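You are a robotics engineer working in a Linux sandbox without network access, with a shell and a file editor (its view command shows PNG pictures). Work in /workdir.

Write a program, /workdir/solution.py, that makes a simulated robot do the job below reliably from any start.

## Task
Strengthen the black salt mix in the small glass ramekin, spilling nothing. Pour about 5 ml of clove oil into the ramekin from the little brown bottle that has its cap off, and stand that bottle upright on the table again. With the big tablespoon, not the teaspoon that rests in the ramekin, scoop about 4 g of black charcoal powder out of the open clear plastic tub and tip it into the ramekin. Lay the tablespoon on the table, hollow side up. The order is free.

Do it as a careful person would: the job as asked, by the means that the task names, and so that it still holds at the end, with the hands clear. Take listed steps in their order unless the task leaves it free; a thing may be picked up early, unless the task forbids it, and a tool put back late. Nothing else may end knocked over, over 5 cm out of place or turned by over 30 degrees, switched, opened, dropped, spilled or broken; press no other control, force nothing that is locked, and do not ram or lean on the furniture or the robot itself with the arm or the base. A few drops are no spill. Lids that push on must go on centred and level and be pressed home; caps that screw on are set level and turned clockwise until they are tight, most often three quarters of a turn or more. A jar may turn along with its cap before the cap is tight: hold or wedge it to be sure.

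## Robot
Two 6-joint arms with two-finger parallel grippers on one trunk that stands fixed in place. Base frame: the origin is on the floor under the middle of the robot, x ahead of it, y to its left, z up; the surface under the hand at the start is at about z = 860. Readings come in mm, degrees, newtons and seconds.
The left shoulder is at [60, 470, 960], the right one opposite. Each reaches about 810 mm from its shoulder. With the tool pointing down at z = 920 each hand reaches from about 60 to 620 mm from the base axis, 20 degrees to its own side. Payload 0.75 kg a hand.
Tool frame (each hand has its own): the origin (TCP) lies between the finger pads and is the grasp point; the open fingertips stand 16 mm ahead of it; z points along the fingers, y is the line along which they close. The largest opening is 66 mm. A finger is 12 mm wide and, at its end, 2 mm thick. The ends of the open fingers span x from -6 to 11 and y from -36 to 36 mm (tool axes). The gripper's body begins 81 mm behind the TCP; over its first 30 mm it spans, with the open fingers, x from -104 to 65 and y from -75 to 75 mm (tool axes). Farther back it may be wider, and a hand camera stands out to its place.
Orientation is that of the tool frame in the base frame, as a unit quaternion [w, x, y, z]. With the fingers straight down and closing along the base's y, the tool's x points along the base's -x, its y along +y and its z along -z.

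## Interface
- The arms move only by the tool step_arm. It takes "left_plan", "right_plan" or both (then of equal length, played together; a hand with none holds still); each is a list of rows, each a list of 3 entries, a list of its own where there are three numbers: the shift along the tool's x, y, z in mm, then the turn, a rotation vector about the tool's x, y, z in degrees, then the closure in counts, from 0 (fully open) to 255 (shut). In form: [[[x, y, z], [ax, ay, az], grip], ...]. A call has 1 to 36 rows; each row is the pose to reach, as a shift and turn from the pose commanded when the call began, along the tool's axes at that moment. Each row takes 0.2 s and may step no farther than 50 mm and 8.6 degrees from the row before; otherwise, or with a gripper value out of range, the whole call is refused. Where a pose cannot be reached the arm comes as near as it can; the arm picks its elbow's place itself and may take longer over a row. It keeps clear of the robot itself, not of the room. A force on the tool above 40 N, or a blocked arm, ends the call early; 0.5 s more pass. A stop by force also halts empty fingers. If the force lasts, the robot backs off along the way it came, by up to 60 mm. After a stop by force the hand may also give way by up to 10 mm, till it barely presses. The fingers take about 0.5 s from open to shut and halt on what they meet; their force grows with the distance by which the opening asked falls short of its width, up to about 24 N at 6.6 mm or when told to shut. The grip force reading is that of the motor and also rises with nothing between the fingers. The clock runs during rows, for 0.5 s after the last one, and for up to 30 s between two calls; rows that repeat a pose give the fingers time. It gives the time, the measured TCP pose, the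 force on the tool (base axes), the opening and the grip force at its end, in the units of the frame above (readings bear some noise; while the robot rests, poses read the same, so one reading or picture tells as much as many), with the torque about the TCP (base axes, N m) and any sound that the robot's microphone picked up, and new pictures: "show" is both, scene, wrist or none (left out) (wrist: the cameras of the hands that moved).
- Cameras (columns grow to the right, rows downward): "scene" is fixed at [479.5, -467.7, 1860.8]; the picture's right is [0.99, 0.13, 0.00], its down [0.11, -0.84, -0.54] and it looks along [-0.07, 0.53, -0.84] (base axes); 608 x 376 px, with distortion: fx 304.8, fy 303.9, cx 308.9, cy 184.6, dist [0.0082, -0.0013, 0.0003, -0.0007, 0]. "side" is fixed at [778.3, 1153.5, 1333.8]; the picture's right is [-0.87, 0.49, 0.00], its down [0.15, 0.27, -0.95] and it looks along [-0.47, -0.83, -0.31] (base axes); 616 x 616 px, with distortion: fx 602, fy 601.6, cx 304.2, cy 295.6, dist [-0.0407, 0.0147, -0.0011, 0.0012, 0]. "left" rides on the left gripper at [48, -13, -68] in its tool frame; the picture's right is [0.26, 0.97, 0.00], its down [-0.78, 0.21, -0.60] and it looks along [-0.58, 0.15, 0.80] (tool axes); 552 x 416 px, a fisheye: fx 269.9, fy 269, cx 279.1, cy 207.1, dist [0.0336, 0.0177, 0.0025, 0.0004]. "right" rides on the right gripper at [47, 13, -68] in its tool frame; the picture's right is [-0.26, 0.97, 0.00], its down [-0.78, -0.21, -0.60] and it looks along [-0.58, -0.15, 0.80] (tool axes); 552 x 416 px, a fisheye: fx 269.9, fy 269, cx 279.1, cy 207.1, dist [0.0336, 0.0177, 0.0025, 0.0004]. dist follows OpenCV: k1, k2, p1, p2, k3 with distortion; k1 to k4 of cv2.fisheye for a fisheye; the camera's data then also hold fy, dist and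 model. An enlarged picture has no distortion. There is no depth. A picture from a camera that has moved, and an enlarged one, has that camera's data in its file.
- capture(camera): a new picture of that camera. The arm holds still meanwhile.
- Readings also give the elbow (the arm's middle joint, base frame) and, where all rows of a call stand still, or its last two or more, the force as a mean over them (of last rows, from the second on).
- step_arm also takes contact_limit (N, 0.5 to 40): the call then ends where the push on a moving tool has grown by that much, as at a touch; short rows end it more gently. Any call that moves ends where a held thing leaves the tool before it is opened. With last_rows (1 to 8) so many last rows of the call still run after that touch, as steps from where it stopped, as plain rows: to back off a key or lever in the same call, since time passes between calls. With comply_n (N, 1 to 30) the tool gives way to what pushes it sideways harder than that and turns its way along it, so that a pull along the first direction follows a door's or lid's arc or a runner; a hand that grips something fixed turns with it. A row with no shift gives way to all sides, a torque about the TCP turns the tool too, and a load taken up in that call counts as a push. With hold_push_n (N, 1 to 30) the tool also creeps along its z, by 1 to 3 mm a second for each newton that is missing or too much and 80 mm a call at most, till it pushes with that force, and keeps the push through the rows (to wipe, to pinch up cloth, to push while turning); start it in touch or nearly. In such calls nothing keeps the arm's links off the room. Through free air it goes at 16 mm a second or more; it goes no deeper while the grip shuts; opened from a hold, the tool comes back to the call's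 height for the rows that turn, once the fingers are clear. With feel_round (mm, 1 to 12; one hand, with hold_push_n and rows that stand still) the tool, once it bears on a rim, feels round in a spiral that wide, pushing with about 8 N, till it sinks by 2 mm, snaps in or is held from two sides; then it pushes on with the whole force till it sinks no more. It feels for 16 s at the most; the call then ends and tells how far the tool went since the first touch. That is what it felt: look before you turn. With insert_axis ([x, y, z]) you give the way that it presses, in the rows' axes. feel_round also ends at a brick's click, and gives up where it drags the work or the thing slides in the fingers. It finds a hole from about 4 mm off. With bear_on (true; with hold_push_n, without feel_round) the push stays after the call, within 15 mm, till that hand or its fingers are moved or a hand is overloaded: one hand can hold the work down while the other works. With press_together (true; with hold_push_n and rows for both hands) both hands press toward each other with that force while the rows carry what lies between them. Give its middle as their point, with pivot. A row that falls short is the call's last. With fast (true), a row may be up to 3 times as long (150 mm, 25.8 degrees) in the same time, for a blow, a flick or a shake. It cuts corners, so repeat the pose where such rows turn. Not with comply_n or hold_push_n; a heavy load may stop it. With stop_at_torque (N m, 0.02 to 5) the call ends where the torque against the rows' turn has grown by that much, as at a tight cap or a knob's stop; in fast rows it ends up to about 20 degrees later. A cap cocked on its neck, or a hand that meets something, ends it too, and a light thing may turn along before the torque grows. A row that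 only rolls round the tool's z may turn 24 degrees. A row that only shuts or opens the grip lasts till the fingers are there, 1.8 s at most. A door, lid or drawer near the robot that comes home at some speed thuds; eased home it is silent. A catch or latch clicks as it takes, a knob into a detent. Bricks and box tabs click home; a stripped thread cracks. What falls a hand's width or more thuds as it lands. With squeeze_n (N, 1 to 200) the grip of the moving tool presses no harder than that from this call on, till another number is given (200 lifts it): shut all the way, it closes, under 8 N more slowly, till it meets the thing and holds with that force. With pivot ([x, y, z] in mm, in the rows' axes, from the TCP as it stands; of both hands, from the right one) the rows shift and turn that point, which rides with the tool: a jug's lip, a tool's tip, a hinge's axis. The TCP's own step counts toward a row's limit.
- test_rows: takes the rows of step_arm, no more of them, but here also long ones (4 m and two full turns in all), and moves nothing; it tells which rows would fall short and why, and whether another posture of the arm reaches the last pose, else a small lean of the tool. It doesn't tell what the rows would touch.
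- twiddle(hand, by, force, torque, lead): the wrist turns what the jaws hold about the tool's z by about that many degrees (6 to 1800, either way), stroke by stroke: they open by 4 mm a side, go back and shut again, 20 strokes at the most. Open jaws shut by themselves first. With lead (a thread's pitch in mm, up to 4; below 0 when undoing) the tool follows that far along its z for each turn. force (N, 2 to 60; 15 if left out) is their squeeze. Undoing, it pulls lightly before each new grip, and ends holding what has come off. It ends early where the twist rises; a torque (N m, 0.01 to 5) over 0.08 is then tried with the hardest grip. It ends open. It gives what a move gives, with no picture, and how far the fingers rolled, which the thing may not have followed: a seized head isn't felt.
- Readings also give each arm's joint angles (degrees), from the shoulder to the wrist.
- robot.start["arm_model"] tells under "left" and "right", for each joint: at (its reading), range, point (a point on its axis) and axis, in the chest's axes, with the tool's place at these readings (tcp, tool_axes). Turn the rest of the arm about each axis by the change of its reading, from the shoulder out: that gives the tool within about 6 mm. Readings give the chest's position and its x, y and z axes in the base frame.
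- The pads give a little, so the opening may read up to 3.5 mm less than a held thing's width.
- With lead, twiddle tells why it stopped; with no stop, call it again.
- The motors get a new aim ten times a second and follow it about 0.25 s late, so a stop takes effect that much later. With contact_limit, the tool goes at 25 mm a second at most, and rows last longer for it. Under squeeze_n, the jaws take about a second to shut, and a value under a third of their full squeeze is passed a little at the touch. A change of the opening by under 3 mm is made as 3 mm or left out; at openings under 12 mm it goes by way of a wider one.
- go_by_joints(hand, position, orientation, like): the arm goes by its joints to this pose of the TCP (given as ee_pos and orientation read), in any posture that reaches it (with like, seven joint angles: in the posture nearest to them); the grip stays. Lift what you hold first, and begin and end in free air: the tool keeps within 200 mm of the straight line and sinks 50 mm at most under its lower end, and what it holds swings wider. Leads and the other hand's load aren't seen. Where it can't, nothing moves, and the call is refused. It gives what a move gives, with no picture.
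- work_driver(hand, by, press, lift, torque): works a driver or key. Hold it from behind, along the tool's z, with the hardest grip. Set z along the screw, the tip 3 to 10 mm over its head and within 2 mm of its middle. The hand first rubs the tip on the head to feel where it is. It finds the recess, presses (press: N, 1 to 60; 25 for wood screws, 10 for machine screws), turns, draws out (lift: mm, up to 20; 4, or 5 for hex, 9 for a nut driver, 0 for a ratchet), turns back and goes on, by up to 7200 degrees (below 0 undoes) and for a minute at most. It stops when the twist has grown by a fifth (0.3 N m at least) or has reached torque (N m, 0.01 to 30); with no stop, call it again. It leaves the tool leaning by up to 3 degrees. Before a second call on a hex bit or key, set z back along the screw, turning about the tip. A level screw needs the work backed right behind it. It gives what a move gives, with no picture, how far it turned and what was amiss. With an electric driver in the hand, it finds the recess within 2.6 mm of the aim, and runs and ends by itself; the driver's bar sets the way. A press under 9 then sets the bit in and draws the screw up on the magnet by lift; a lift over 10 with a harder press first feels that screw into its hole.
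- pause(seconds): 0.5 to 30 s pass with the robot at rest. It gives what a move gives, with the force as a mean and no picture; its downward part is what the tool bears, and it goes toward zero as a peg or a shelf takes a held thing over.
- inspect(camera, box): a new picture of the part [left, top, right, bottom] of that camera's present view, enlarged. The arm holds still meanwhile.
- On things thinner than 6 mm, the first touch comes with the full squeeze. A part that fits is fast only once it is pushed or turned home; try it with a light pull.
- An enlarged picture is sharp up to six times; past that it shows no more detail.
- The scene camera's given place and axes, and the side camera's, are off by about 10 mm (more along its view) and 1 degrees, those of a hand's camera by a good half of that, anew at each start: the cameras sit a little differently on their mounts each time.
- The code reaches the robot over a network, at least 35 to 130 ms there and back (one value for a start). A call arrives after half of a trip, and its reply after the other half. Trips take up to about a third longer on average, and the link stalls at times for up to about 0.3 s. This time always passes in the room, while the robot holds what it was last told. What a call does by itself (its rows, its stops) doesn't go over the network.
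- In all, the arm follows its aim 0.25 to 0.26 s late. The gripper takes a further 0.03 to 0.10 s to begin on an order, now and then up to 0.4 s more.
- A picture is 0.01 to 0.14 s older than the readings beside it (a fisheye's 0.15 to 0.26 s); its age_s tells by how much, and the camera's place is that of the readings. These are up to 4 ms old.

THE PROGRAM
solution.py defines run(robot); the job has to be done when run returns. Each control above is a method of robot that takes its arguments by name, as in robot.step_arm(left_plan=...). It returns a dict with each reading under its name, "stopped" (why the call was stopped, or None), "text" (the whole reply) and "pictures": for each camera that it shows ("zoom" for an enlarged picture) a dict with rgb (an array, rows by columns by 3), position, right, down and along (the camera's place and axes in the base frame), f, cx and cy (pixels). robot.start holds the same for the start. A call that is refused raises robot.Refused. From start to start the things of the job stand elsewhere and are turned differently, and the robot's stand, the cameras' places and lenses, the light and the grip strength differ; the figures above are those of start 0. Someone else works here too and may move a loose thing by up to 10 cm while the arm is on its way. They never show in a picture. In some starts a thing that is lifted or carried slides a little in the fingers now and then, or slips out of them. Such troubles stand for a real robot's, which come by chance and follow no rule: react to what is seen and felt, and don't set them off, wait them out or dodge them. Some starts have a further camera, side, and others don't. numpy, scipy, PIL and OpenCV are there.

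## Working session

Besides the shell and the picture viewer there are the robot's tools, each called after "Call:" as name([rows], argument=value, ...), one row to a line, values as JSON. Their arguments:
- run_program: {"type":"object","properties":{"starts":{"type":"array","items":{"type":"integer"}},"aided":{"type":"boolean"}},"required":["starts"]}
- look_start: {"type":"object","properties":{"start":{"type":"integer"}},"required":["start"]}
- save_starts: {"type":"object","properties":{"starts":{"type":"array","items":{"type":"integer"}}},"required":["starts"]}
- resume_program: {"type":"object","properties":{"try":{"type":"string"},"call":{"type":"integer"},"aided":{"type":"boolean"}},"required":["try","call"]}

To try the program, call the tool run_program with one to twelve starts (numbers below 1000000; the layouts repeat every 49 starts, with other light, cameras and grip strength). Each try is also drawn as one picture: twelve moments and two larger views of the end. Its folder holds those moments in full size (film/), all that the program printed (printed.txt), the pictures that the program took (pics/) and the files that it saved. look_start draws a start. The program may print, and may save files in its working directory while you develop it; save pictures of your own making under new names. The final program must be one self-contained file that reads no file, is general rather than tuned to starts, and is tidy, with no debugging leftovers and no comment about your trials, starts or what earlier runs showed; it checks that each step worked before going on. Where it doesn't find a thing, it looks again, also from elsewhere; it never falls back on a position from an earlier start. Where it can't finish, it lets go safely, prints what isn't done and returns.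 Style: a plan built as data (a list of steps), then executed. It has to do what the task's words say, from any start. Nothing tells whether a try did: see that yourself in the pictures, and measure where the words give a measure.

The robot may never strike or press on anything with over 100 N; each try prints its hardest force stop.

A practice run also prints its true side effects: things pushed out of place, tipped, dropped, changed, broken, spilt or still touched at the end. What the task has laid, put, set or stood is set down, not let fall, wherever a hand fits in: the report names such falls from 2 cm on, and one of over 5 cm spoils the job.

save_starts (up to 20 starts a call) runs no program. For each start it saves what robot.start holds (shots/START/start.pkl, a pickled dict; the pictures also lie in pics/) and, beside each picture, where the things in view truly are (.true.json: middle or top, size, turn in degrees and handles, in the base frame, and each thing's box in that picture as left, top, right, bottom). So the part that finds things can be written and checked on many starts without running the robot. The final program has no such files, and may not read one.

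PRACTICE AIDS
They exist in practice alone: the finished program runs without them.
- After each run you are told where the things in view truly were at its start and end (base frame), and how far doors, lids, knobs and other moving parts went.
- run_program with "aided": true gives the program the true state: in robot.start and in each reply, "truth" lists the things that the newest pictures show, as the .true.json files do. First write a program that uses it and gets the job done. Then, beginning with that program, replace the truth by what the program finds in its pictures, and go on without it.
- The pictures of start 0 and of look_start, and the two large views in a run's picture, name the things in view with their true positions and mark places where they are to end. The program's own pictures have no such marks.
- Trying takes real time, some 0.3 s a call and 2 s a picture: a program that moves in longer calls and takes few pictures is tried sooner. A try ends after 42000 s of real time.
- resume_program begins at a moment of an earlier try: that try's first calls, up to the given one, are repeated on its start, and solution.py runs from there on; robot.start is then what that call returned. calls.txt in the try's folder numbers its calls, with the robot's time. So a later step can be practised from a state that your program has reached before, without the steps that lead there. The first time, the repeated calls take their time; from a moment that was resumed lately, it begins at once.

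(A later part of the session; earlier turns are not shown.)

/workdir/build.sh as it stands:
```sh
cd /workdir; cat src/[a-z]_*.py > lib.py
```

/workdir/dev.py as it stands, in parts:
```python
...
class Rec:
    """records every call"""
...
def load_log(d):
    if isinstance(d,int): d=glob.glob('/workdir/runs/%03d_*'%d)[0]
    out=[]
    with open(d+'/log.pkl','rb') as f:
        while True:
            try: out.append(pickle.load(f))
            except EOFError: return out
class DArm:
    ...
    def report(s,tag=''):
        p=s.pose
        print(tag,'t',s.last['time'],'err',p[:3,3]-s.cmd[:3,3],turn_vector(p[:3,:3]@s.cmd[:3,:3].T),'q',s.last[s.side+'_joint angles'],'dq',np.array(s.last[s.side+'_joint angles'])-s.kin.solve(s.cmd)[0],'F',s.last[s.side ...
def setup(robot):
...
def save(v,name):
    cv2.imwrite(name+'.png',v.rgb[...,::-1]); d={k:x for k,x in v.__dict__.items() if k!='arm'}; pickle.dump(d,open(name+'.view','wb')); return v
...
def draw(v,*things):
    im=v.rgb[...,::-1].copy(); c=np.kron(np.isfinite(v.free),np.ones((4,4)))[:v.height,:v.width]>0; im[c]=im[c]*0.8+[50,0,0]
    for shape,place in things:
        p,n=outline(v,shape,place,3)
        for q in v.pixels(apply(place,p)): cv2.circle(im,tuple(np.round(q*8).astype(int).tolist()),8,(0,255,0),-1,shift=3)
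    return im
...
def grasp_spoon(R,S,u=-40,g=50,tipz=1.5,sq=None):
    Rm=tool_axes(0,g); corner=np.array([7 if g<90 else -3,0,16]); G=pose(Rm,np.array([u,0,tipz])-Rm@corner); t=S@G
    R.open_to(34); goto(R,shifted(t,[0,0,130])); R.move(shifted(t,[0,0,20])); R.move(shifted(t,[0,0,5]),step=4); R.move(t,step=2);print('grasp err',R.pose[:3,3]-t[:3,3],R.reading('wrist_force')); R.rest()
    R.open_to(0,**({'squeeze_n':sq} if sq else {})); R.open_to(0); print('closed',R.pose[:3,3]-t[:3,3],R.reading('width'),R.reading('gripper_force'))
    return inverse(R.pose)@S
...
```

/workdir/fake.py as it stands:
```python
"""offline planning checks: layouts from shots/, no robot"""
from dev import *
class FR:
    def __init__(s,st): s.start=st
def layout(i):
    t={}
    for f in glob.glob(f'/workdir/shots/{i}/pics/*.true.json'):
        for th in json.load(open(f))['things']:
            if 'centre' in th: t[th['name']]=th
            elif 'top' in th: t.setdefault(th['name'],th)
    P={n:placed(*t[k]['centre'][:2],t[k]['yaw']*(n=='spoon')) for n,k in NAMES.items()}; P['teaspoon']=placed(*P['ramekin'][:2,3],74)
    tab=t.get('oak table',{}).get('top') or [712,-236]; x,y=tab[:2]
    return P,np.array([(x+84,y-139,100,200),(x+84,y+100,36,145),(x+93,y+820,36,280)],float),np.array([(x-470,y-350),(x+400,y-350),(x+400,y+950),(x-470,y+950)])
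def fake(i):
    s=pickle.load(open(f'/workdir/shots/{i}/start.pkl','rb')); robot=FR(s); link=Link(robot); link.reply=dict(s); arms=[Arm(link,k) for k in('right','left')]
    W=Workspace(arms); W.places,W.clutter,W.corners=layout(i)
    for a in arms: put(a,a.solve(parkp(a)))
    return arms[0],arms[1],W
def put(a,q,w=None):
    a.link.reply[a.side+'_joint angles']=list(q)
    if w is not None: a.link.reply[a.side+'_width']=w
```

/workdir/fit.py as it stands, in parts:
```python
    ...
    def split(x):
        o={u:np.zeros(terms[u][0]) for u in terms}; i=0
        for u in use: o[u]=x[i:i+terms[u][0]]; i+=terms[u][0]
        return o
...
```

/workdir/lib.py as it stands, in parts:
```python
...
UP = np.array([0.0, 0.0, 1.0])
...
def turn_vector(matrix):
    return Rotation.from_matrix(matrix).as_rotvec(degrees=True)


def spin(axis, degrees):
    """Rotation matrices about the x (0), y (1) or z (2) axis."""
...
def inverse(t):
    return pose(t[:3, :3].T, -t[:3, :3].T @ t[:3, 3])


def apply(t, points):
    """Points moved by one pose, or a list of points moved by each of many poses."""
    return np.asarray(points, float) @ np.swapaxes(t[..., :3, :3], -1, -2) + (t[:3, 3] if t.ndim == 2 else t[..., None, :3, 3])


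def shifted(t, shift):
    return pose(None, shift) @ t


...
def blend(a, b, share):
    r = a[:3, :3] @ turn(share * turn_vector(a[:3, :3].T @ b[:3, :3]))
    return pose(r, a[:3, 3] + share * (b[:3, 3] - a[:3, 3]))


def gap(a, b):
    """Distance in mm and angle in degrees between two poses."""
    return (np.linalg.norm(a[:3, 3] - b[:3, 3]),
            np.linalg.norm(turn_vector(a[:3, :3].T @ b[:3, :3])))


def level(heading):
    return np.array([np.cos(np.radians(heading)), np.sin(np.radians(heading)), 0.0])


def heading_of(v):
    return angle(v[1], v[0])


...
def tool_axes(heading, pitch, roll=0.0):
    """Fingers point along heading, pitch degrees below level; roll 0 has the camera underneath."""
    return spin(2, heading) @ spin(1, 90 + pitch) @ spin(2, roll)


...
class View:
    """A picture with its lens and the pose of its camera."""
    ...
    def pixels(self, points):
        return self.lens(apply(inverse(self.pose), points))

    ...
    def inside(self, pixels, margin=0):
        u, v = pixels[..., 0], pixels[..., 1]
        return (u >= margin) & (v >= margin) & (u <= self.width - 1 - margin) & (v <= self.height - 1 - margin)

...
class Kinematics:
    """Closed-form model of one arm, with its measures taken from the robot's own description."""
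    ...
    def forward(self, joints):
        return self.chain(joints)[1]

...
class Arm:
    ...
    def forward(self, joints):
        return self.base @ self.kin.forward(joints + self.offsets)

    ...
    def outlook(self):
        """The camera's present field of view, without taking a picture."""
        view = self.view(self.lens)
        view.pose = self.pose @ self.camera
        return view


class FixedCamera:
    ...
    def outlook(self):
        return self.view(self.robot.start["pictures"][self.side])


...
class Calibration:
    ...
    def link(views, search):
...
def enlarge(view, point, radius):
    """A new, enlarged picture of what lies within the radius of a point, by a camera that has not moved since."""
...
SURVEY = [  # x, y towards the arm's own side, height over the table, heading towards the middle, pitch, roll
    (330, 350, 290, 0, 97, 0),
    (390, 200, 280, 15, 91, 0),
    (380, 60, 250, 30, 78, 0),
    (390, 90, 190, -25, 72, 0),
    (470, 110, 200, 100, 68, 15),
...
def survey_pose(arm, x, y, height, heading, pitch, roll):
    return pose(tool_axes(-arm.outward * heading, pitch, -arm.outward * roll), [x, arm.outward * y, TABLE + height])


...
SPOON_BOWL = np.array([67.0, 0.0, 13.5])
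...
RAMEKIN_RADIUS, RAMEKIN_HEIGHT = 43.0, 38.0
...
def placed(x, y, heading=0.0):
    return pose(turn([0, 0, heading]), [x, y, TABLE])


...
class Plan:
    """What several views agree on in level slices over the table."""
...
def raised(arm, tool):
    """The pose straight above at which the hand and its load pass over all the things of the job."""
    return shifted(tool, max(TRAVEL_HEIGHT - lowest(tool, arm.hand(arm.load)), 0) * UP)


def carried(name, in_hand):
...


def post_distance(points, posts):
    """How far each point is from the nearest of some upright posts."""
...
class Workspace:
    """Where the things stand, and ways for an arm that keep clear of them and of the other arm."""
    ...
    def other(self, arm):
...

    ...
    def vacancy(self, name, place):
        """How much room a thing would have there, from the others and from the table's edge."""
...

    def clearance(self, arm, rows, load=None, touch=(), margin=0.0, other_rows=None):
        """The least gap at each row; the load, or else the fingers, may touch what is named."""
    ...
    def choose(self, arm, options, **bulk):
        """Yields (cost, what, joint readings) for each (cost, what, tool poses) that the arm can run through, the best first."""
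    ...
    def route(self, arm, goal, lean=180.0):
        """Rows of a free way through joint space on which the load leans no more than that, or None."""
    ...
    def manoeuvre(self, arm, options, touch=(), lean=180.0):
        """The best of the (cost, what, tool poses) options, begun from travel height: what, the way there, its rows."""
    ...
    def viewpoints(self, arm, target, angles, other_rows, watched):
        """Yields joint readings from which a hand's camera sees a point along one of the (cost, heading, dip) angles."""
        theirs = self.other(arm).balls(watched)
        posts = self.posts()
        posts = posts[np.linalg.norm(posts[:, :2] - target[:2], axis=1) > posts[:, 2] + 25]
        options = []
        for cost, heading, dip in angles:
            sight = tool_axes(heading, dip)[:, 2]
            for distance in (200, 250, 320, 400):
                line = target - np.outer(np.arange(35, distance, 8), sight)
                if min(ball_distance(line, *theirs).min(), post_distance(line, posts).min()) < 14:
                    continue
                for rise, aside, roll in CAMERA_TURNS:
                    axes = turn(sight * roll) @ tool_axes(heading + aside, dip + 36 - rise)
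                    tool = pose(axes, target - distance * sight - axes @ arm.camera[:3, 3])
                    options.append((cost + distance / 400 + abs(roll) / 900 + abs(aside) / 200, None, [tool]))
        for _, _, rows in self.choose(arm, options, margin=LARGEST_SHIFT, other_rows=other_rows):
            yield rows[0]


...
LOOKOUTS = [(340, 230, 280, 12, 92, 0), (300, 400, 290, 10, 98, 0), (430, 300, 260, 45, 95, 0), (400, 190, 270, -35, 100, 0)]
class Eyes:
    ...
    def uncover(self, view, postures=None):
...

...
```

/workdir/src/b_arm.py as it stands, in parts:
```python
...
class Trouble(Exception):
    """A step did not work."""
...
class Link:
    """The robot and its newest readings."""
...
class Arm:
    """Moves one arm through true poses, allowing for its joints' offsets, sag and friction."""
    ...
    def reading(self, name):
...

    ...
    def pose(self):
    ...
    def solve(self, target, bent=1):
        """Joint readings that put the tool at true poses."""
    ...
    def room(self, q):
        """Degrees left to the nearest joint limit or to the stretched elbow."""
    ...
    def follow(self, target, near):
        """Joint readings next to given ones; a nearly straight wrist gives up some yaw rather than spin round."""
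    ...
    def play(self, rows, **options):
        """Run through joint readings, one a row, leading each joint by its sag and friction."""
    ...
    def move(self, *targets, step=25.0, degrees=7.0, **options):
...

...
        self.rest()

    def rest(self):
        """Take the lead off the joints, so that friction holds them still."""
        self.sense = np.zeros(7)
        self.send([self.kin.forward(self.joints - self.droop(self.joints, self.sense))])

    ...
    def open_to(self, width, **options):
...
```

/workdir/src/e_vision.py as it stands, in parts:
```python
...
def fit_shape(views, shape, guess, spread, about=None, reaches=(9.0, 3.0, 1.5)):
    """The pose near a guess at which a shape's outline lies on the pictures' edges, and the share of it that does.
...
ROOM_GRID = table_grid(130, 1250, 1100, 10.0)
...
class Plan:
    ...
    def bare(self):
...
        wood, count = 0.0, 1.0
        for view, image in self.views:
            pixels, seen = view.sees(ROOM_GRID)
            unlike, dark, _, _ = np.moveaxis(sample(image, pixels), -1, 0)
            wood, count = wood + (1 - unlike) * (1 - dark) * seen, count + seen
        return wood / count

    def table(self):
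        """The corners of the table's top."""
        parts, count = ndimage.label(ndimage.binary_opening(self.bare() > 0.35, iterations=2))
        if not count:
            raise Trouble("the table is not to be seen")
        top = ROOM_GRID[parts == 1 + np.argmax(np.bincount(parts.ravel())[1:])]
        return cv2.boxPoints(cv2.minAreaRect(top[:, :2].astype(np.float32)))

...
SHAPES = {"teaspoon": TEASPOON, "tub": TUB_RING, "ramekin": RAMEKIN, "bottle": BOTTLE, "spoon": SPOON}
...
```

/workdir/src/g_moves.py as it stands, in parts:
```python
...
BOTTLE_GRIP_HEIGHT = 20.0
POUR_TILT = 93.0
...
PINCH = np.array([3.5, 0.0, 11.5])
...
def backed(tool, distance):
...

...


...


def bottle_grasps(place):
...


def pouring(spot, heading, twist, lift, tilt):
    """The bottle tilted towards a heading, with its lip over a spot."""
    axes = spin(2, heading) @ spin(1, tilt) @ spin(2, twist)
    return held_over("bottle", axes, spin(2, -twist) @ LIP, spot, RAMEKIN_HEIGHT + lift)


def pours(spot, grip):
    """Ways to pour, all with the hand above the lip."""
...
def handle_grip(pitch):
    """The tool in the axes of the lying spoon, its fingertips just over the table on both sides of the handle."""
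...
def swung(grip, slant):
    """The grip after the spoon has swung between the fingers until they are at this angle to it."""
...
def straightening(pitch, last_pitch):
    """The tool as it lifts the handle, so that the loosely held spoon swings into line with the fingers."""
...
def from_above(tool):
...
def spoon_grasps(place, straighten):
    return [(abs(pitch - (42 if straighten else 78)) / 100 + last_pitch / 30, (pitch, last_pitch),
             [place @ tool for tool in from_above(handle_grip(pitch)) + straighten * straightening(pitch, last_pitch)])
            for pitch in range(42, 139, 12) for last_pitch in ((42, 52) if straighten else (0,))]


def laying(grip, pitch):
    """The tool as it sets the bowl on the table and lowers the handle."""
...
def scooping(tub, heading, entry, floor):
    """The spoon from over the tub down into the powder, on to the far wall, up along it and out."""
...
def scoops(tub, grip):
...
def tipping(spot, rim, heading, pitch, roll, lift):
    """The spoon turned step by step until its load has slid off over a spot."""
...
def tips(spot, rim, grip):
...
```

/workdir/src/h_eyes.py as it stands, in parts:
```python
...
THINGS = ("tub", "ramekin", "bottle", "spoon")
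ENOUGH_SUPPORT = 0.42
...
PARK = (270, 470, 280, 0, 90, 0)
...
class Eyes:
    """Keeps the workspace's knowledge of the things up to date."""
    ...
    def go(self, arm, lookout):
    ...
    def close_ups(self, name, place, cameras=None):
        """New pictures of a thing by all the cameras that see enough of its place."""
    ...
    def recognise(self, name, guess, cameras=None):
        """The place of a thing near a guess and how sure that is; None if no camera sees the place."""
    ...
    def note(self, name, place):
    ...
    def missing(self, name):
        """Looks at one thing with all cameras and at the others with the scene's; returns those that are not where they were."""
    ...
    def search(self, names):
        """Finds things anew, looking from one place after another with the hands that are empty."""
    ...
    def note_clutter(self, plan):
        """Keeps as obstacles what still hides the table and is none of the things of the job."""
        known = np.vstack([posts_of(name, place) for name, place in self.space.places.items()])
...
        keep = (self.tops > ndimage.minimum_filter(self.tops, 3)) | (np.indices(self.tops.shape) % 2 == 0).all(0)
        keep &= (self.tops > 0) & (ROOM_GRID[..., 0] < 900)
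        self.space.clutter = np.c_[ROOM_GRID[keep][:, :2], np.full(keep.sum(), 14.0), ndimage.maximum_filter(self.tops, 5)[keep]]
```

```bash
cd /workdir && python - <<'EOF'
p='src/e_vision.py'; s=open(p).read()
s=s.replace('"""Where the views show bare wood."""','"""The share of the views that show bare wood at each place."""').replace("return wood / count > 0.35","return wood / count").replace("binary_opening(self.bare(), ","binary_opening(self.bare() > 0.35, ")
open(p,'w').write(s)
p='src/h_eyes.py'; s=open(p).read()
s=s.replace('''        self.tops *= (post_distance(ROOM_GRID, known) > 45) & ~plan.bare()
''','''        blobs, count = ndimage.label((self.tops > 0) & (post_distance(ROOM_GRID, known) > 45))
        self.tops *= np.r_[0, ndimage.mean(plan.bare(), blobs, np.arange(count) + 1) < 0.55][blobs]
''')
open(p,'w').write(s)
p='src/g_moves.py'; s=open(p).read()
old=s[s.index('def bottle_grasps('):s.index('def pouring(')]
s=s.replace(old,'''def from_behind(tool):
    return [backed(tool, distance) for distance in (65, 40, 20, 0)]


def bottle_grip(place, heading, pitch):
    return pose(tool_axes(heading, pitch), place[:3, 3] + BOTTLE_GRIP_HEIGHT * UP)


def bottle_grasps(place):
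    return [(how[1] / 16, how, from_behind(bottle_grip(place, *how))) for how in itertools.product(range(0, 360, 3), (40, 48, 56))]


''')
s=s.replace("abs(pitch - 42) / 100 + last_pitch / 30","abs(pitch - (42 if straighten else 78)) / 100 + last_pitch / 30")
open(p,'w').write(s)
p='src/b_arm.py'; s=open(p).read()
old=s[s.index('    def settle('):s.index('    def rest(')]
s=s.replace(old,'''    def ease(self, target):
        """Comes to rest at a pose, ever more slowly."""
        start = self.pose
        far = max(gap(start, target)[0], 1.0)
        self.move(*[blend(target, start, left / far) for left in (16, 10, 6, 3, 1, 0) if left < far], step=12)
        self.rest()

''')
open(p,'w').write(s)
EOF
cat > src/i_job.py <<'EOF'


# ---------------------------------------------------------------- the job

HELD_WIDTHS = {"bottle": (19.0, 30.0), "spoon": (4.0, 14.0)}
IN_LINE = swung(handle_grip(42), 0)
LOOSE, FIRM = 1.5, 200


class Job:
    """The steps of the job, and how far it has got."""

    def __init__(self, robot):
        self.robot, link = robot, Link(robot)
        self.arms = [Arm(link, side) for side in ("right", "left")]
        self.space = Workspace(self.arms)
        self.eyes = Eyes(robot, self.space)
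        self.places, self.homes = self.space.places, {}
        self.arm, self.held, self.grip = None, None, None
        self.poured, self.tipped, self.spoonful = False, False, 0.0

    # ------------------------------------------------------------ parts of steps

    def held_pose(self):
        return self.arm.pose @ inverse(self.grip)

    def set_grip(self, place):
        self.grip = inverse(place) @ self.arm.pose
        self.arm.load = carried(self.held, inverse(self.grip))

    def forget_grip(self):
        self.arm.load, self.held, self.spoonful = (), None, 0.0

    def check_grip(self):
        name, (low, high) = self.held, HELD_WIDTHS[self.held]
        if not low < self.arm.reading("width") < high:
            self.forget_grip()
            raise Trouble(f"the {name} is not between the fingers")

    def measure_grip(self):
        """Sees how the held thing sits in the fingers."""
        self.check_grip()
        views = self.eyes.close_ups(self.held, self.held_pose())
        pinch = self.arm.pose @ pose(None, PINCH * (self.held == "spoon"))
        place, support = fit_shape(views, SHAPES[self.held], self.held_pose(), [1, 6, 1, 3, 1, 3], pinch, (14, 5, 2, 1.5))
        if support < 0.25:
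            raise Trouble(f"the {self.held} is not seen in the fingers")
        self.set_grip(place)

    def seize(self, arm, name, place):
        arm.open_to(0, squeeze_n=FIRM)
        arm.open_to(0)
        self.arm, self.held, self.homes[name] = arm, name, place
        del self.places[name]
        self.set_grip(place)
        self.check_grip()

    def release(self, place, width):
        self.arm.open_to(width, squeeze_n=FIRM)
        self.places[self.held] = place
        self.forget_grip()

    def rise(self, arm):
        top = raised(arm, arm.pose)
        if gap(top, arm.pose)[0] > 3:
            arm.move(top, step=12)
            arm.rest()

    def watch(self, rows, target, heading, dips):
        """Brings the empty hand's camera to where it sees a manoeuvre from the side."""
        arm = self.space.other(self.arm)
        angles = [(abs(np.cos(np.radians(sight - heading))) / 2 + k / 5, sight, dip)
                  for sight in range(0, 360, 20) for k, dip in enumerate(dips)]
        for goal in itertools.islice(self.space.viewpoints(arm, target, angles, rows, rows[-1]), 8):
            way = self.space.route(arm, goal)
            if way:
                arm.play(way)
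                return arm.rest()

    def approach(self, arm, name, options, touch=(), lean=180.0, watch=None):
        """Takes a hand over the start of the best manoeuvre, until all things are seen to have stayed; returns its terms."""
        for _ in range(4):
            self.eyes.go(self.space.other(arm), PARK)
            before = dict(self.places)
            how, way, rows = self.space.manoeuvre(arm, options(), touch, lean)
            arm.play(way)
            arm.rest()
            if watch:
                watch(how, rows)
            gone = self.eyes.missing(name)
            if gone:
                self.eyes.search(gone)
            elif max(gap(before[thing], self.places[thing])[0] for thing in before) < 6:
                return how
        raise Trouble("the things do not stay where they are seen")

    def confirm(self, name):
        """A last look from near by."""
        place, support = self.eyes.recognise(name, self.places[name])
        if (support or 0) < ENOUGH_SUPPORT or gap(place, self.places[name])[0] > 8:
            raise Trouble(f"the {name} is not where it should be")
        self.eyes.note(name, place)

    def spot(self):
        """The place in the ramekin to aim at, away from the teaspoon's handle."""
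        return apply(self.places.get("teaspoon", self.places["ramekin"]), [-10, 0, 0])

    # ------------------------------------------------------------ steps

    def survey(self):
        self.eyes.survey()

    def find_things(self):
        self.eyes.search([name for name in THINGS if name not in self.places and name != self.held])

    def take_bottle(self):
        arm = min(self.arms, key=lambda arm: np.linalg.norm(self.places["bottle"][:3, 3] - arm.kin.shoulder))
        arm.open_to(56)
        heading, pitch = self.approach(arm, "bottle", lambda: bottle_grasps(self.places["bottle"]), ("bottle", "table"))
        arm.ease(from_behind(bottle_grip(self.places["bottle"], heading, pitch))[0])
        self.confirm("bottle")
        arm.ease(bottle_grip(self.places["bottle"], heading, pitch))
        self.seize(arm, "bottle", placed(*self.places["bottle"][:2, 3], heading))
        self.rise(arm)
        self.measure_grip()

    def pour(self):
        arm = self.arm
        how = self.approach(arm, "ramekin", lambda: pours(self.spot(), self.grip), lean=40,
                            watch=lambda how, rows: self.watch(rows, self.spot() + 30 * UP, how[0], (40, 50, 30)))
        self.measure_grip()

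        def tilt(*tilts, pace):
            arm.move(*[pouring(self.spot(), *how, degrees) @ self.grip for degrees in tilts], step=15, degrees=pace)
            arm.rest()

        tilt(0, 20, 40, 55, 68, pace=4)
        self.measure_grip()
        for degrees in (72, 76, 79, 82, 85, 88, 91, POUR_TILT):
            tilt(degrees, pace=0.7)
            self.robot.pause(seconds=1.0)
            self.seen_pouring()
        self.robot.pause(seconds=2.0)
        self.poured = True
        tilt(80, 68, pace=3)
        self.robot.pause(seconds=1.0)
        tilt(55, 40, 20, 0, pace=4)
        self.seen_pouring()
        self.rise(arm)

    def seen_pouring(self):
        pass

    def stand_bottle(self):
        arm, home = self.arm, self.homes["bottle"]
        self.measure_grip()

        def options():
            spots = [shifted(home, far * level(way)) for far in (0, 20, 40, 70, 110) for way in range(0, 360, 45 if far else 360)]
            return [(gap(spot, home)[0] / 25 + abs(turned) / 60, place, from_behind(place @ self.grip)[::-1])
                    for spot in spots if self.space.vacancy("bottle", spot) > 15
                    for turned in range(-180, 180, 6) for place in [spot @ pose(spin(2, turned))]]

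        place = self.approach(arm, None, options, ("table",), lean=40)
        arm.ease(shifted(place @ self.grip, 20 * UP))
        self.measure_grip()
        arm.ease(shifted(place @ self.grip, -1.5 * UP))
        self.release(placed(*self.held_pose()[:2, 3]), 46)
        arm.move(from_behind(arm.pose)[0], step=10)
        self.rise(arm)
        self.confirm("bottle")

    def spoon_arm(self):
        """The arm that scoops and tips most easily, if possible one that has the spoon on its side."""
        def cost(arm):
            bulk = dict(load=carried("spoon", inverse(IN_LINE)), touch=("tub", "table"))
            ways = scoops(self.places["tub"], IN_LINE), tips(self.spot(), RAMEKIN_HEIGHT, IN_LINE)
            far = np.linalg.norm(self.places["spoon"][:3, 3] - arm.kin.shoulder)
            return sum(next(self.space.choose(arm, options, **bulk), [20])[0] for options in ways) + far / 300

        for arm in self.arms:
            self.eyes.go(arm, PARK)
        return min(self.arms, key=cost)

    def spoon_places(self):
        """Vacant places for the spoon, each with a cost that grows with the change from where it lay."""
        home = self.homes["spoon"]
        places = [home] + [placed(*where) for where in itertools.product(range(280, 620, 40), range(-480, 481, 40), range(0, 360, 20))]
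        return [(np.dot(gap(place, home), [1 / 200, 1 / 200]), place) for place in places
                if self.space.vacancy("spoon", place) > (15 if place is home else 35)]

    def grasp_spoon(self, arm, straighten):
        arm.open_to(32)
        pitches = self.approach(arm, "spoon", lambda: spoon_grasps(self.places["spoon"], straighten), ("spoon", "table"))
        arm.ease(from_above(self.places["spoon"] @ handle_grip(pitches[0]))[0])
        self.confirm("spoon")
        place = self.places["spoon"]
        arm.ease(shifted(place @ handle_grip(pitches[0]), -2.5 * UP))
        self.seize(arm, "spoon", place)
        if straighten:
            arm.open_to(0, squeeze_n=LOOSE)
            arm.move(*[place @ tool for tool in straightening(*pitches)], step=4, degrees=3)
            arm.rest()
            arm.open_to(0, squeeze_n=FIRM)
            self.set_grip(arm.pose @ inverse(swung(handle_grip(pitches[0]), 0)))
        self.rise(arm)
        self.measure_grip()

    def take_spoon(self):
        """Takes the spoon in line with the fingers; where it lies badly for that, it is first laid elsewhere."""
        arm, touch = self.spoon_arm(), ("spoon", "table")
        if next(self.space.choose(arm, spoon_grasps(self.places["spoon"], True), touch=touch), [20])[0] > 3.2:
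            mover = min(self.arms, key=lambda arm: np.linalg.norm(self.places["spoon"][:3, 3] - arm.kin.shoulder))
            self.grasp_spoon(mover, False)
            tools = np.array(spoon_grasps(np.eye(4), True)[0][2])
            parked = self.space.other(arm).solve(survey_pose(self.space.other(arm), *PARK))
            handy = self.space.choose(arm, [(cost, place, place @ tools) for cost, place in self.spoon_places()],
                                      load=(), touch=touch, other_rows=parked)
            self.lay_spoon([(cost, place) for cost, place, _ in itertools.islice(handy, 300)])
        self.grasp_spoon(arm, True)

    def weigh(self):
        return 4.0

    def scoop(self):
        arm = self.arm
        heading, entry = self.approach(arm, "tub", lambda: scoops(self.places["tub"], self.grip), ("tub", "table"),
                                       watch=lambda how, rows: self.watch(rows, apply(self.places["tub"], [0, 0, 105]), how[0], (35, 45, 25)))
        self.measure_grip()
        tools = [place @ self.grip for place in scooping(self.places["tub"], heading, entry, 9)]
        arm.move(*tools, step=5, degrees=2.5)
        arm.rest()
        self.measure_grip()
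        self.spoonful = self.weigh()

    def tip(self):
        arm = self.arm
        how = self.approach(arm, "ramekin", lambda: tips(self.spot(), RAMEKIN_HEIGHT, self.grip), lean=12,
                            watch=lambda how, rows: self.watch(rows, self.spot() + 60 * UP, how[0], (40, 50, 30)))
        self.measure_grip()
        tools = [place @ self.grip for place in tipping(self.spot(), RAMEKIN_HEIGHT, *how)]
        arm.ease(tools[0])
        arm.move(*tools[1:], step=6, degrees=3.5)
        arm.rest()
        self.robot.pause(seconds=1.0)
        self.tipped = True
        arm.move(*tools[-2::-1], step=12, degrees=7)
        self.rise(arm)
        self.weigh()

    def lay_spoon(self, places=None):
        arm = self.arm
        self.measure_grip()

        def options():
            ways = {pitch: np.array(laying(self.grip, pitch)) for pitch in (42, 54)}
            return [(cost + pitch / 40, (place, pitch), place @ tools) for cost, place in places or self.spoon_places()
                    if self.space.vacancy("spoon", place) > 15 for pitch, tools in ways.items()]

        place, pitch = self.approach(arm, None, options, ("table",))
        tools = [place @ tool for tool in laying(self.grip, pitch)]
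        arm.ease(tools[2])
        arm.open_to(0, squeeze_n=2 * LOOSE)
        arm.move(*tools[3:], step=5)
        arm.rest()
        self.release(place, 28)
        self.rise(arm)
        self.confirm("spoon")

    def park(self):
        for arm in self.arms:
            self.eyes.go(arm, PARK)
EOF
sh build.sh; python -c "import lib"
```

```text
(no output)
```

```bash
cd /workdir && cat > src/z_run.py <<'EOF'


# ---------------------------------------------------------------- the plan

Step = namedtuple("Step", "name action in_hand done")

PLAN = [
    Step("look the table over", Job.survey, None, lambda job: job.space.corners is not None),
    Step("find the things", Job.find_things, None, lambda job: all(name in job.places or name == job.held for name in THINGS)),
    Step("take the open bottle", Job.take_bottle, None, lambda job: job.poured or job.held == "bottle"),
    Step("pour the clove oil", Job.pour, "bottle", lambda job: job.poured),
    Step("stand the bottle on the table", Job.stand_bottle, "bottle", lambda job: "bottle" in job.places),
    Step("take the tablespoon", Job.take_spoon, None, lambda job: job.tipped or job.held == "spoon"),
    Step("scoop the charcoal", Job.scoop, "spoon", lambda job: job.tipped or job.spoonful > 0),
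    Step("tip the charcoal into the ramekin", Job.tip, "spoon", lambda job: job.tipped),
    Step("lay the tablespoon on the table", Job.lay_spoon, "spoon", lambda job: "spoon" in job.places),
]
TRIES = 4


def attempt(job, name, action):
    try:
        action(job)
    except (Trouble, job.robot.Refused) as trouble:
        print(f"Could not {name}: {trouble}")
        return False
    return True


def run(robot):
    job, tries = Job(robot), Counter()
    while True:
        due = [step for step in PLAN if not step.done(job) and step.in_hand == job.held and tries[step] < TRIES]
        if not due:
            break
        tries[due[0]] += 1
        if not attempt(job, due[0].name, due[0].action):
            break
    attempt(job, "clear the hands", Job.park)
    undone = [step.name for step in PLAN if not step.done(job)]
    print("Not done: " + "; ".join(undone) if undone else "All steps are done.")
EOF
sh build.sh
cat > sim.py <<'EOF'
"""kinematic dry run of the whole job on saved layouts (no pictures): python sim.py 0 1 2"""
from fake import *
import lib, time, traceback
class KR:
    class Refused(Exception): pass
    def __init__(s,st):
        s.start=st; s.r=dict(st); s.kin={k:Kinematics(st,k) for k in('left','right')}; s.cmd={k:s.kin[k].forward(st[k+'_joint angles']) for k in s.kin}; s.t=0
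    def pause(s,seconds): s.t+=seconds; return s.r
def setq(a,q):
    r=a.link.reply=a.robot.r; t=a.kin.forward(q); r[a.side+'_joint angles']=list(q); r[a.side+'_ee_pos']=t[:3,3]; r[a.side+'_orientation']=np.roll(Rotation.from_matrix(t[:3,:3]).as_quat(),1)
LOG=[]
def play(a,rows,**k):
    rows=np.array(rows); a.robot.t+=0.2*len(rows)+0.5
    touch=['table']+(['tub'] if J.held=='spoon' else [] if J.held else ['spoon','bottle'])
    c=J.space.clearance(a,rows,touch=touch).min(); jump=np.abs(np.diff(np.vstack([a.joints,rows]),axis=0)).max()
    if c<8: LOG.append('[%s gap %.0f]'%(a.side[0],c))
    if jump>22: LOG.append('[%s jump %.0f]'%(a.side[0],jump))
    setq(a,rows[-1])
Arm.play=play; Arm.rest=lambda a:None
def open_to(a,w,**k): a.link.reply=a.robot.r; a.robot.r[a.side+'_width']=w or (23.7 if np.linalg.norm(a.pose[:2,3]-P['bottle'][:2,3])<5 else 10.4)
Arm.open_to=open_to
def survey(e):
    for a in e.arms: e.go(a,PARK)
    for a in e.arms:
        for s in SURVEY+[PARK]: e.go(a,s)
    e.space.corners=C
def search(e,names):
    for a in e.arms: e.go(a,LOOKOUTS[0])
    e.space.places.update(P); e.space.clutter=CL
Eyes.survey=survey; Eyes.search=search; Eyes.missing=lambda e,n:[]; Job.confirm=lambda j,n:None; Job.measure_grip=lambda j,*a,**k:None
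_man=Workspace.manoeuvre
def man(w,a,*x,**k):
    t=time.time(); r=_man(w,a,*x,**k); h=r[0]
    f=lambda v:('(%.0f,%.0f,%.0f)'%(*v[:2,3],heading_of(v[:3,0])) if isinstance(v,np.ndarray) else str(v))
    LOG.append(a.side[0].upper()+(f(h) if isinstance(h,np.ndarray) else ','.join(map(f,h)))+(' %.0fs'%(time.time()-t) if time.time()-t>3 else '')); return r
Workspace.manoeuvre=man
_watch=Job.watch
def watch(j,*x,**k):
    o=j.space.other(j.arm); q=o.joints; r=_watch(j,*x,**k)
    if np.allclose(q,o.joints): LOG.append('NOVIEW')
    return r
Job.watch=watch
exec(open('simstubs.py').read())
if __name__=='__main__':
  jit=float(os.environ.get('JIT',0))
  for i in map(int,sys.argv[1:]):
    P,CL,C=layout(i%100); robot=KR(pickle.load(open(f'/workdir/shots/{i%100}/start.pkl','rb'))); J=Job(robot); LOG.clear(); t=time.time()
    if i>=100:
        rg=np.random.default_rng(i); W=Workspace(J.arms); W.places,W.clutter,W.corners=P,CL,C; del P['teaspoon']
        for n in THINGS:
            while True:
                p=shifted(P[n],rg.uniform(30,100)*level(rg.uniform(0,360)))@pose(spin(2,rg.uniform(-30,30)))
                if W.vacancy(n,p)>20: P[n]=p; break
            if n=='ramekin': P['teaspoon']=placed(*p[:2,3],74+rg.uniform(-25,25))
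    for step in PLAN:
        try: step.action(J)
        except Trouble as e: LOG.append('FAIL %s: %s'%(step.name,e)); break
    print(i,' '.join(LOG),'| %.0fs cpu %.0f'%(robot.t,time.time()-t),flush=True)
EOF
touch simstubs.py; export OMP_NUM_THREADS=1; timeout 500 python sim.py 0 1 2 3
```

```text
0 L90,40 L30,-28,9 [l gap 8] L(541,445,90) R114,0 R(560,-240,-60),42 R54,42 FAIL take the tablespoon: the right arm cannot reach a pose on its way | 188s cpu 2
1 L87,40 L0,0,9 L(357,316,87) R54,42 R-6,6 R10,25,-125,8 [r gap 8] [r gap 8] R(390,-342,-82),42 | 236s cpu 3
2 L39,40 L10,0,9 NOVIEW L(228,107,39) R54,52 [r gap 7] R120,6 [r gap 7] R130,25,125,8 [r gap 8] [r gap 8] R(320,-280,140),42 | 223s cpu 3
3 L75,40 L20,0,9 NOVIEW L(430,266,75) R54,42 R84,6 R90,25,125,8 [r gap 7] [r gap 7] R(253,-359,105),42 | 222s cpu 3
```

```bash
cd /workdir && python - <<'EOF'
p='src/i_job.py'; s=open(p).read()
old=s[s.index('    def rise('):s.index('    def watch(')]
s=s.replace(old,'''    def rise(self, arm):
        """Lifts a hand to travel height: straight up, or slanting towards the shoulder where the arm is too short for that."""
        lift = gap(raised(arm, arm.pose), arm.pose)[0]
        inward = level(heading_of(arm.kin.shoulder - arm.pose[:3, 3]))
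        for slant in (0, 0.2, 0.5, 1.0, -0.3) if lift > 3 else ():
            top = shifted(arm.pose, lift * (UP + slant * inward))
            if arm.room(arm.follow(top, arm.joints)) > 0:
                arm.move(top, step=12)
                return arm.rest()

''')
open(p,'w').write(s)
EOF
sh build.sh; export OMP_NUM_THREADS=1; cat > simstubs.py <<'EOF'
_vp=Workspace.viewpoints
def vp(w,*a,**k):
    for q in _vp(w,*a,**k):
        if os.environ.get('DBG'): print('vp',q,w.clearance(a[0],[q],margin=100))
        yield q
Workspace.viewpoints=vp
_ch=Workspace.choose
def ch(w,a,o,**k):
    if os.environ.get('DBG'): print('choose',len(o))
    return _ch(w,a,o,**k)
Workspace.choose=ch
EOF
DBG=1 python sim.py 2
```

```text
choose 360
choose 540
choose 256
choose 900
choose 102
choose 434
choose 102
choose 434
choose 18
choose 18
choose 102
choose 6048
vp [  46.52   41.05   -0.     38.47   31.93   73.54 -112.6 ] [50.]
choose 434
choose 6400
vp [ 46.33  35.73  -0.    50.59  28.05  94.97 -91.51] [47.64]
choose 5134
2 L39,40 L10,0,9 NOVIEW L(228,107,39) R54,52 [r gap 7] R120,6 [r gap 7] R130,25,125,8 [r gap 8] [r gap 8] R(320,-280,140),42 | 223s cpu 3
```

```bash
cd /workdir && sed -i 's/self.spot() + 30 \* UP, how\[0\], (40, 50, 30)/self.spot() + 25 * UP, how[0], (32, 22, 42)/' src/i_job.py && sed -i 's/post_distance(line, posts).min()) < 14/post_distance(line, posts).min()) < 8/' src/f_plan.py && sh build.sh
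cat > harness.py <<'EOF'
"""runs lib.run with logging; overlays of every fit go to f###_name.jpg"""
from dev import *
import lib, time, traceback
N=[0]; ROB=[None]; SAVE=[True]
def nm(shape): return [k for k,v in SHAPES.items() if v is shape][0]
_fit=lib.fit_shape
def fit(views,shape,guess,*a,**k):
    t=time.time(); p,s=_fit(views,shape,guess,*a,**k); N[0]+=1; E=inverse(guess)@p
    print('   fit',N[0],'call',ROB[0].n,nm(shape),''.join(v.arm.side[0] for v in views),'%.2f'%s,'at',p[:3,3].round(1),'d',E[:3,3].round(1),turn_vector(E[:3,:3]).round(1),'%.1fs'%(time.time()-t))
    if SAVE[0] and views:
        ims=[draw(v,(shape,p)) for v in views]; cv2.imwrite('f%03d_%s.jpg'%(N[0],nm(shape)),np.hstack([cv2.resize(i,(i.shape[1]*400//i.shape[0],400)) for i in ims]))
    return p,s
lib.fit_shape=fit
def trace(cls,name,show=False):
    f=getattr(cls,name)
    def g(self,*a,**k):
        if not show: print('>',name,[x for x in a if isinstance(x,(str,bool,list)) and len(str(x))<80],'call',ROB[0].n)
        try: r=f(self,*a,**k)
        except Trouble as e: print('!',name,e); raise
        if show: print('=',name,(r[0] if name=='manoeuvre' else r).__repr__().replace('\n','')[:200],'call',ROB[0].n)
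        return r
    setattr(cls,name,g)
for n in('survey','search'): trace(Eyes,n)
trace(Eyes,'missing',True); trace(Calibration,'fit',True); trace(Workspace,'manoeuvre',True); trace(Job,'grasp_spoon')
View.__repr__=lambda s:'v'
_cand=Plan.candidates
def cand(p,name,n):
    r=_cand(p,name,n); print('   cand',name,[(*c[:2,3].astype(int).tolist(),round(float(s),2)) for c,s in r[:6]]); return r
Plan.candidates=cand
_ease=Arm.ease
def ease(a,t): _ease(a,t); print('   ease',a.side,(a.pose-t)[:3,3].round(1),'F',a.reading('wrist_force'))
Arm.ease=ease
_open=Arm.open_to
def op(a,w,**k): _open(a,w,**k); print('   open',a.side,w,k,a.reading('width'),a.reading('gripper_force'),a.pose[:3,3].round(1))
Arm.open_to=op
_att=lib.attempt
def att(job,name,action):
    print('STEP',name,'call',ROB[0].n,'t',job.arms[0].link.reply['time']); return _att(job,name,action)
lib.attempt=att
class Tee:
    def __init__(s): s.f=open('out.txt','w',1); s.o=sys.stdout; s.b=''
    def write(s,t):
        s.f.write(t); s.b+=t
        while '\n' in s.b:
            l,s.b=s.b.split('\n',1)
            if l[:1] not in ' >=!' and not l.startswith('STEP'): s.o.write(l+'\n')
    def flush(s): pass
def begin(robot):
    ROB[0]=Rec(robot); sys.stdout=Tee(); return ROB[0]
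class End(BaseException): pass
class Replay:
    class Refused(Exception): pass
    def __init__(s,d): s.log=load_log(d); s.start=s.log[0][2]; s.n=0; ROB[0]=s
    def __getattr__(s,name):
        def f(**k):
            s.n+=1
            if s.n>=len(s.log) or s.log[s.n][0]!=name: raise End(s.n)
            return s.log[s.n][2]
        return f
EOF
cat > solution.py <<'EOF'
import sys; sys.path.insert(0,'/workdir')
from harness import *
K=[0]
def shots(job,tag,p,r):
    K[0]+=1
    for c in [job.eyes.scene]+job.arms:
        o=job.eyes.uncover(c.outlook())
        if o.inside(o.pixels(p)): v=job.eyes.uncover(enlarge(o,p,r)); v.S=job.held_pose(); v.P=dict(job.places); save(v,'%s%02d%s'%(tag,K[0],c.side[0]))
def seen(job):
    print('   tilt %.1f'%np.degrees(np.arccos(job.held_pose()[2,2]))); shots(job,'p',job.spot()+30*UP,50)
def weigh(job): shots(job,'w',apply(job.held_pose(),SPOON_BOWL),50); return 4.0
Job.seen_pouring=seen; Job.weigh=weigh
def run(robot): lib.run(begin(robot))
EOF
export OMP_NUM_THREADS=1; timeout 550 python sim.py $(seq 0 35) | sed 's/\[. gap [78]\] //g'
```

```text
0 L90,40 L30,-28,9 L(541,445,90) R114,0 R(560,-240,-60),42 R54,42 R-6,6 R20,25,-125,8 R(560,-240,-40),42 | 252s cpu 4
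1 L87,40 L0,0,9 L(357,316,87) R54,42 R-6,6 R10,25,-125,8 R(390,-342,-82),42 | 233s cpu 3
2 L39,40 L10,0,9 L(228,107,39) R54,52 R120,6 R130,25,125,8 R(320,-280,140),42 | 231s cpu 3
3 L75,40 L20,0,9 L(430,266,75) R54,42 R84,6 R90,25,125,8 R(253,-359,105),42 | 230s cpu 3
4 L75,40 L30,-55,30 L(460,289,75) R78,0 R(400,-360,-100),42 R54,42 R-30,6 R-10,25,-125,8 R(400,-360,-60),42 | 256s cpu 4
5 L261,40 L270,0,18 L(451,366,-99) R54,42 R114,6 R90,25,125,8 R(538,-172,99),42 | 221s cpu 3
6 L90,40 L30,0,9 L(326,324,90) R78,0 R(480,-240,120),42 R54,42 R132,6 R110,25,125,8 R(480,-240,120),42 | 248s cpu 4
7 L27,40 L40,-28,9 L(562,279,27) R114,0 R(480,-400,-100),42 R54,42 R-24,6 R0,25,-125,8 R(480,-400,-80),42 | 252s cpu 3
8 L48,40 L40,-28,9 L(576,297,48) R54,42 R-30,6 R10,25,-125,8 R(520,-400,-60),42 | 230s cpu 3
9 L84,40 L20,0,9 L(439,319,84) R114,0 R(520,-280,-80),42 R54,42 R-30,6 R0,25,-125,8 R(520,-280,-60),54 | 253s cpu 4
10 L84,40 L30,-28,9 L(483,369,84) R126,0 [r gap 5] R(440,-240,140),42 R54,42 R108,6 R100,25,125,8 R(440,-240,120),42 | 253s cpu 3
11 L300,40 L50,0,9 [l jump 22] L(652,440,-60) R54,42 R6,6 R50,25,125,8 R(508,-163,-8),42 | 231s cpu 2
12 L84,40 L40,-28,9 L(487,357,84) R54,42 R54,6 R70,25,125,8 R(520,-280,100),42 | 227s cpu 2
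13 L264,40 L210,28,18 L(614,192,-90) R114,0 R(520,-160,120),42 R54,42 R90,6 R70,25,125,8 R(480,-160,120),42 | 240s cpu 4
14 L66,40 L30,-28,9 L(455,245,66) R114,0 R(520,-320,-80),42 R54,42 R-24,6 R0,25,-125,8 R(520,-320,-60),42 | 249s cpu 4
15 L102,40 L40,0,9 L(400,454,102) R66,42 R60,6 R80,25,125,8 R(320,-125,73),42 | 224s cpu 3
16 L51,40 L230,55,30 L(504,225,51) R102,0 R(600,-400,-80),42 R54,42 R-12,6 R0,25,-125,8 R(600,-400,-60),42 | 259s cpu 3
17 L12,40 L40,0,9 L(539,363,12) L42,42 L-6,6 L30,25,125,8 L(400,-120,-40),42 | 231s cpu 3
18 L0,40 L30,-28,9 L(489,250,0) R54,42 R-18,6 R0,25,-125,8 R(517,-256,-63),42 | 227s cpu 3
19 L93,40 L40,0,9 L(382,342,93) R78,0 R(400,-160,-60),42 R54,42 R-6,6 R10,25,-125,8 R(400,-160,-40),42 | 249s cpu 4
20 L102,40 L30,0,9 L(374,384,102) R54,42 R12,6 R30,25,-125,8 R(470,-323,-18),42 | 228s cpu 3
21 L69,40 L40,0,9 L(596,439,69) R54,42 R36,6 R30,25,-125,8 R(406,-83,20),42 | 223s cpu 3
22 L48,40 L40,0,9 L(588,282,48) R54,42 R18,6 R20,25,-125,8 R(464,-137,-9),42 | 225s cpu 3
23 L108,40 L30,-28,9 L(419,442,108) R54,42 R78,6 R40,25,125,8 R(487,-129,108),42 | 230s cpu 3
24 L12,40 L30,-28,9 L(562,353,12) R54,42 R-12,6 R20,25,-125,8 R(440,-280,-60),42 | 228s cpu 3
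25 L258,40 L40,0,9 L(593,327,-102) R114,0 R(400,-120,-100),42 L54,42 L-72,6 L-100,25,-125,8 L(400,-120,-80),42 | 280s cpu 4
26 L243,40 L210,28,18 L(503,69,-111) R54,42 R-12,6 R10,25,-125,8 R(413,-432,-60),42 | 227s cpu 3
27 L60,40 L240,55,30 L(555,310,60) R54,42 R84,6 R70,25,125,8 R(512,-375,86),42 | 242s cpu 3
28 L273,40 L30,-28,9 [l jump 23] L(589,349,-87) R90,0 R(440,-200,140),42 R54,42 R96,6 R30,25,-125,8 [r jump 28] R(440,-200,120),42 | 254s cpu 4
29 L42,40 L230,28,18 L(442,142,42) R114,0 R(440,-280,140),42 R54,42 R90,6 R90,25,125,8 R(440,-280,120),42 | 260s cpu 4
30 L54,40 L220,55,30 L(432,184,54) R54,42 R108,6 R100,25,125,8 R(628,-317,81),42 | 239s cpu 3
31 L42,40 L50,0,9 L(659,327,42) R54,42 R24,6 R30,25,-125,8 R(486,-291,-2),42 | 227s cpu 3
32 L264,40 L210,28,18 L(538,133,-96) R54,42 R96,6 R110,25,125,8 R(360,-400,120),42 | 234s cpu 3
33 L273,40 L40,-28,9 L(582,212,-87) R78,0 R(480,-280,120),42 R54,42 R84,6 R100,25,125,8 R(480,-280,120),42 | 253s cpu 4
34 L282,40 L220,55,30 L(613,177,-78) R66,42 R48,6 R70,25,125,8 R(495,-364,31),42 | 224s cpu 3
35 L96,40 L50,0,9 L(452,391,96) R114,0 R(520,-160,120),42 R54,42 R126,6 R90,25,125,8 R(520,-160,100),42 | 248s cpu 4
```

Call:
run_program(starts=[8,0])

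```text
start 8: the program ran to its end; ended at 165 s after 167 calls; force stops 0; side effects: oil clove tipped; oil clove is still touched; picture: runs/019_start8/film.png
truly, at the start (base frame, mm): clove oil bottle middle [576.0, 297.0, 890.0], turned -154.0 degrees; glass ramekin middle [500.0, 54.0, 879.0], turned -90.0 degrees; oak table top [712.0, -186.0, 860.0], turned -89.0 degrees; tablespoon middle [521.0, -372.0, 869.0], turned -60.0 degrees; charcoal tub middle [399.0, -159.0, 902.0], turned -87.0 degrees; teaspoon middle [512.0, 90.0, 897.0], turned -106.0 degrees
truly, at the end (base frame, mm): clove oil bottle middle [278.0, 471.0, 1147.0], turned 138.0 degrees; glass ramekin middle [500.0, 54.0, 879.0], turned -90.0 degrees; oak table top [712.0, -186.0, 860.0], turned -89.0 degrees; tablespoon middle [521.0, -372.0, 869.0], turned -60.0 degrees; charcoal tub middle [399.0, -159.0, 902.0], turned -87.0 degrees
truly, parts that move: cauldron handle turns from 0 (shut) to 207 (open) degrees: -0 at the start, -0 to -0 on the way, -0 at the end
Could not pour the clove oil: not to be found: ramekin
Not done: pour the clove oil; stand the bottle on the table; take the tablespoon; scoop the charcoal; tip the charcoal into the ramekin

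start 0: the program ran to its end; ended at 133 s after 109 calls; force stops 0; side effects: none; picture: runs/019_start0/film.png
truly, at the start (base frame, mm): clove oil bottle middle [541.0, 445.0, 890.0], turned -84.0 degrees; glass ramekin middle [500.0, 171.0, 879.0], turned -90.0 degrees; oak table top [712.0, -236.0, 860.0], turned -89.0 degrees; tablespoon middle [579.0, -240.0, 869.0], turned -91.0 degrees; charcoal tub middle [413.0, 19.0, 902.0], turned 37.0 degrees; teaspoon middle [512.0, 207.0, 897.0], turned -106.0 degrees
truly, at the end (base frame, mm): clove oil bottle middle [541.0, 445.0, 890.0], turned -84.0 degrees; glass ramekin middle [500.0, 171.0, 879.0], turned -90.0 degrees; oak table top [712.0, -236.0, 860.0], turned -89.0 degrees; tablespoon middle [579.0, -240.0, 869.0], turned -91.0 degrees; charcoal tub middle [413.0, 19.0, 902.0], turned 37.0 degrees; teaspoon middle [512.0, 207.0, 897.0], turned -106.0 degrees
truly, parts that move: cauldron handle turns from 0 (shut) to 207 (open) degrees: -0 at the start, -0 to -0 on the way, -0 at the end
Could not take the open bottle: the bottle is not where it should be
Not done: take the open bottle; pour the clove oil; take the tablespoon; scoop the charcoal; tip the charcoal into the ramekin
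```

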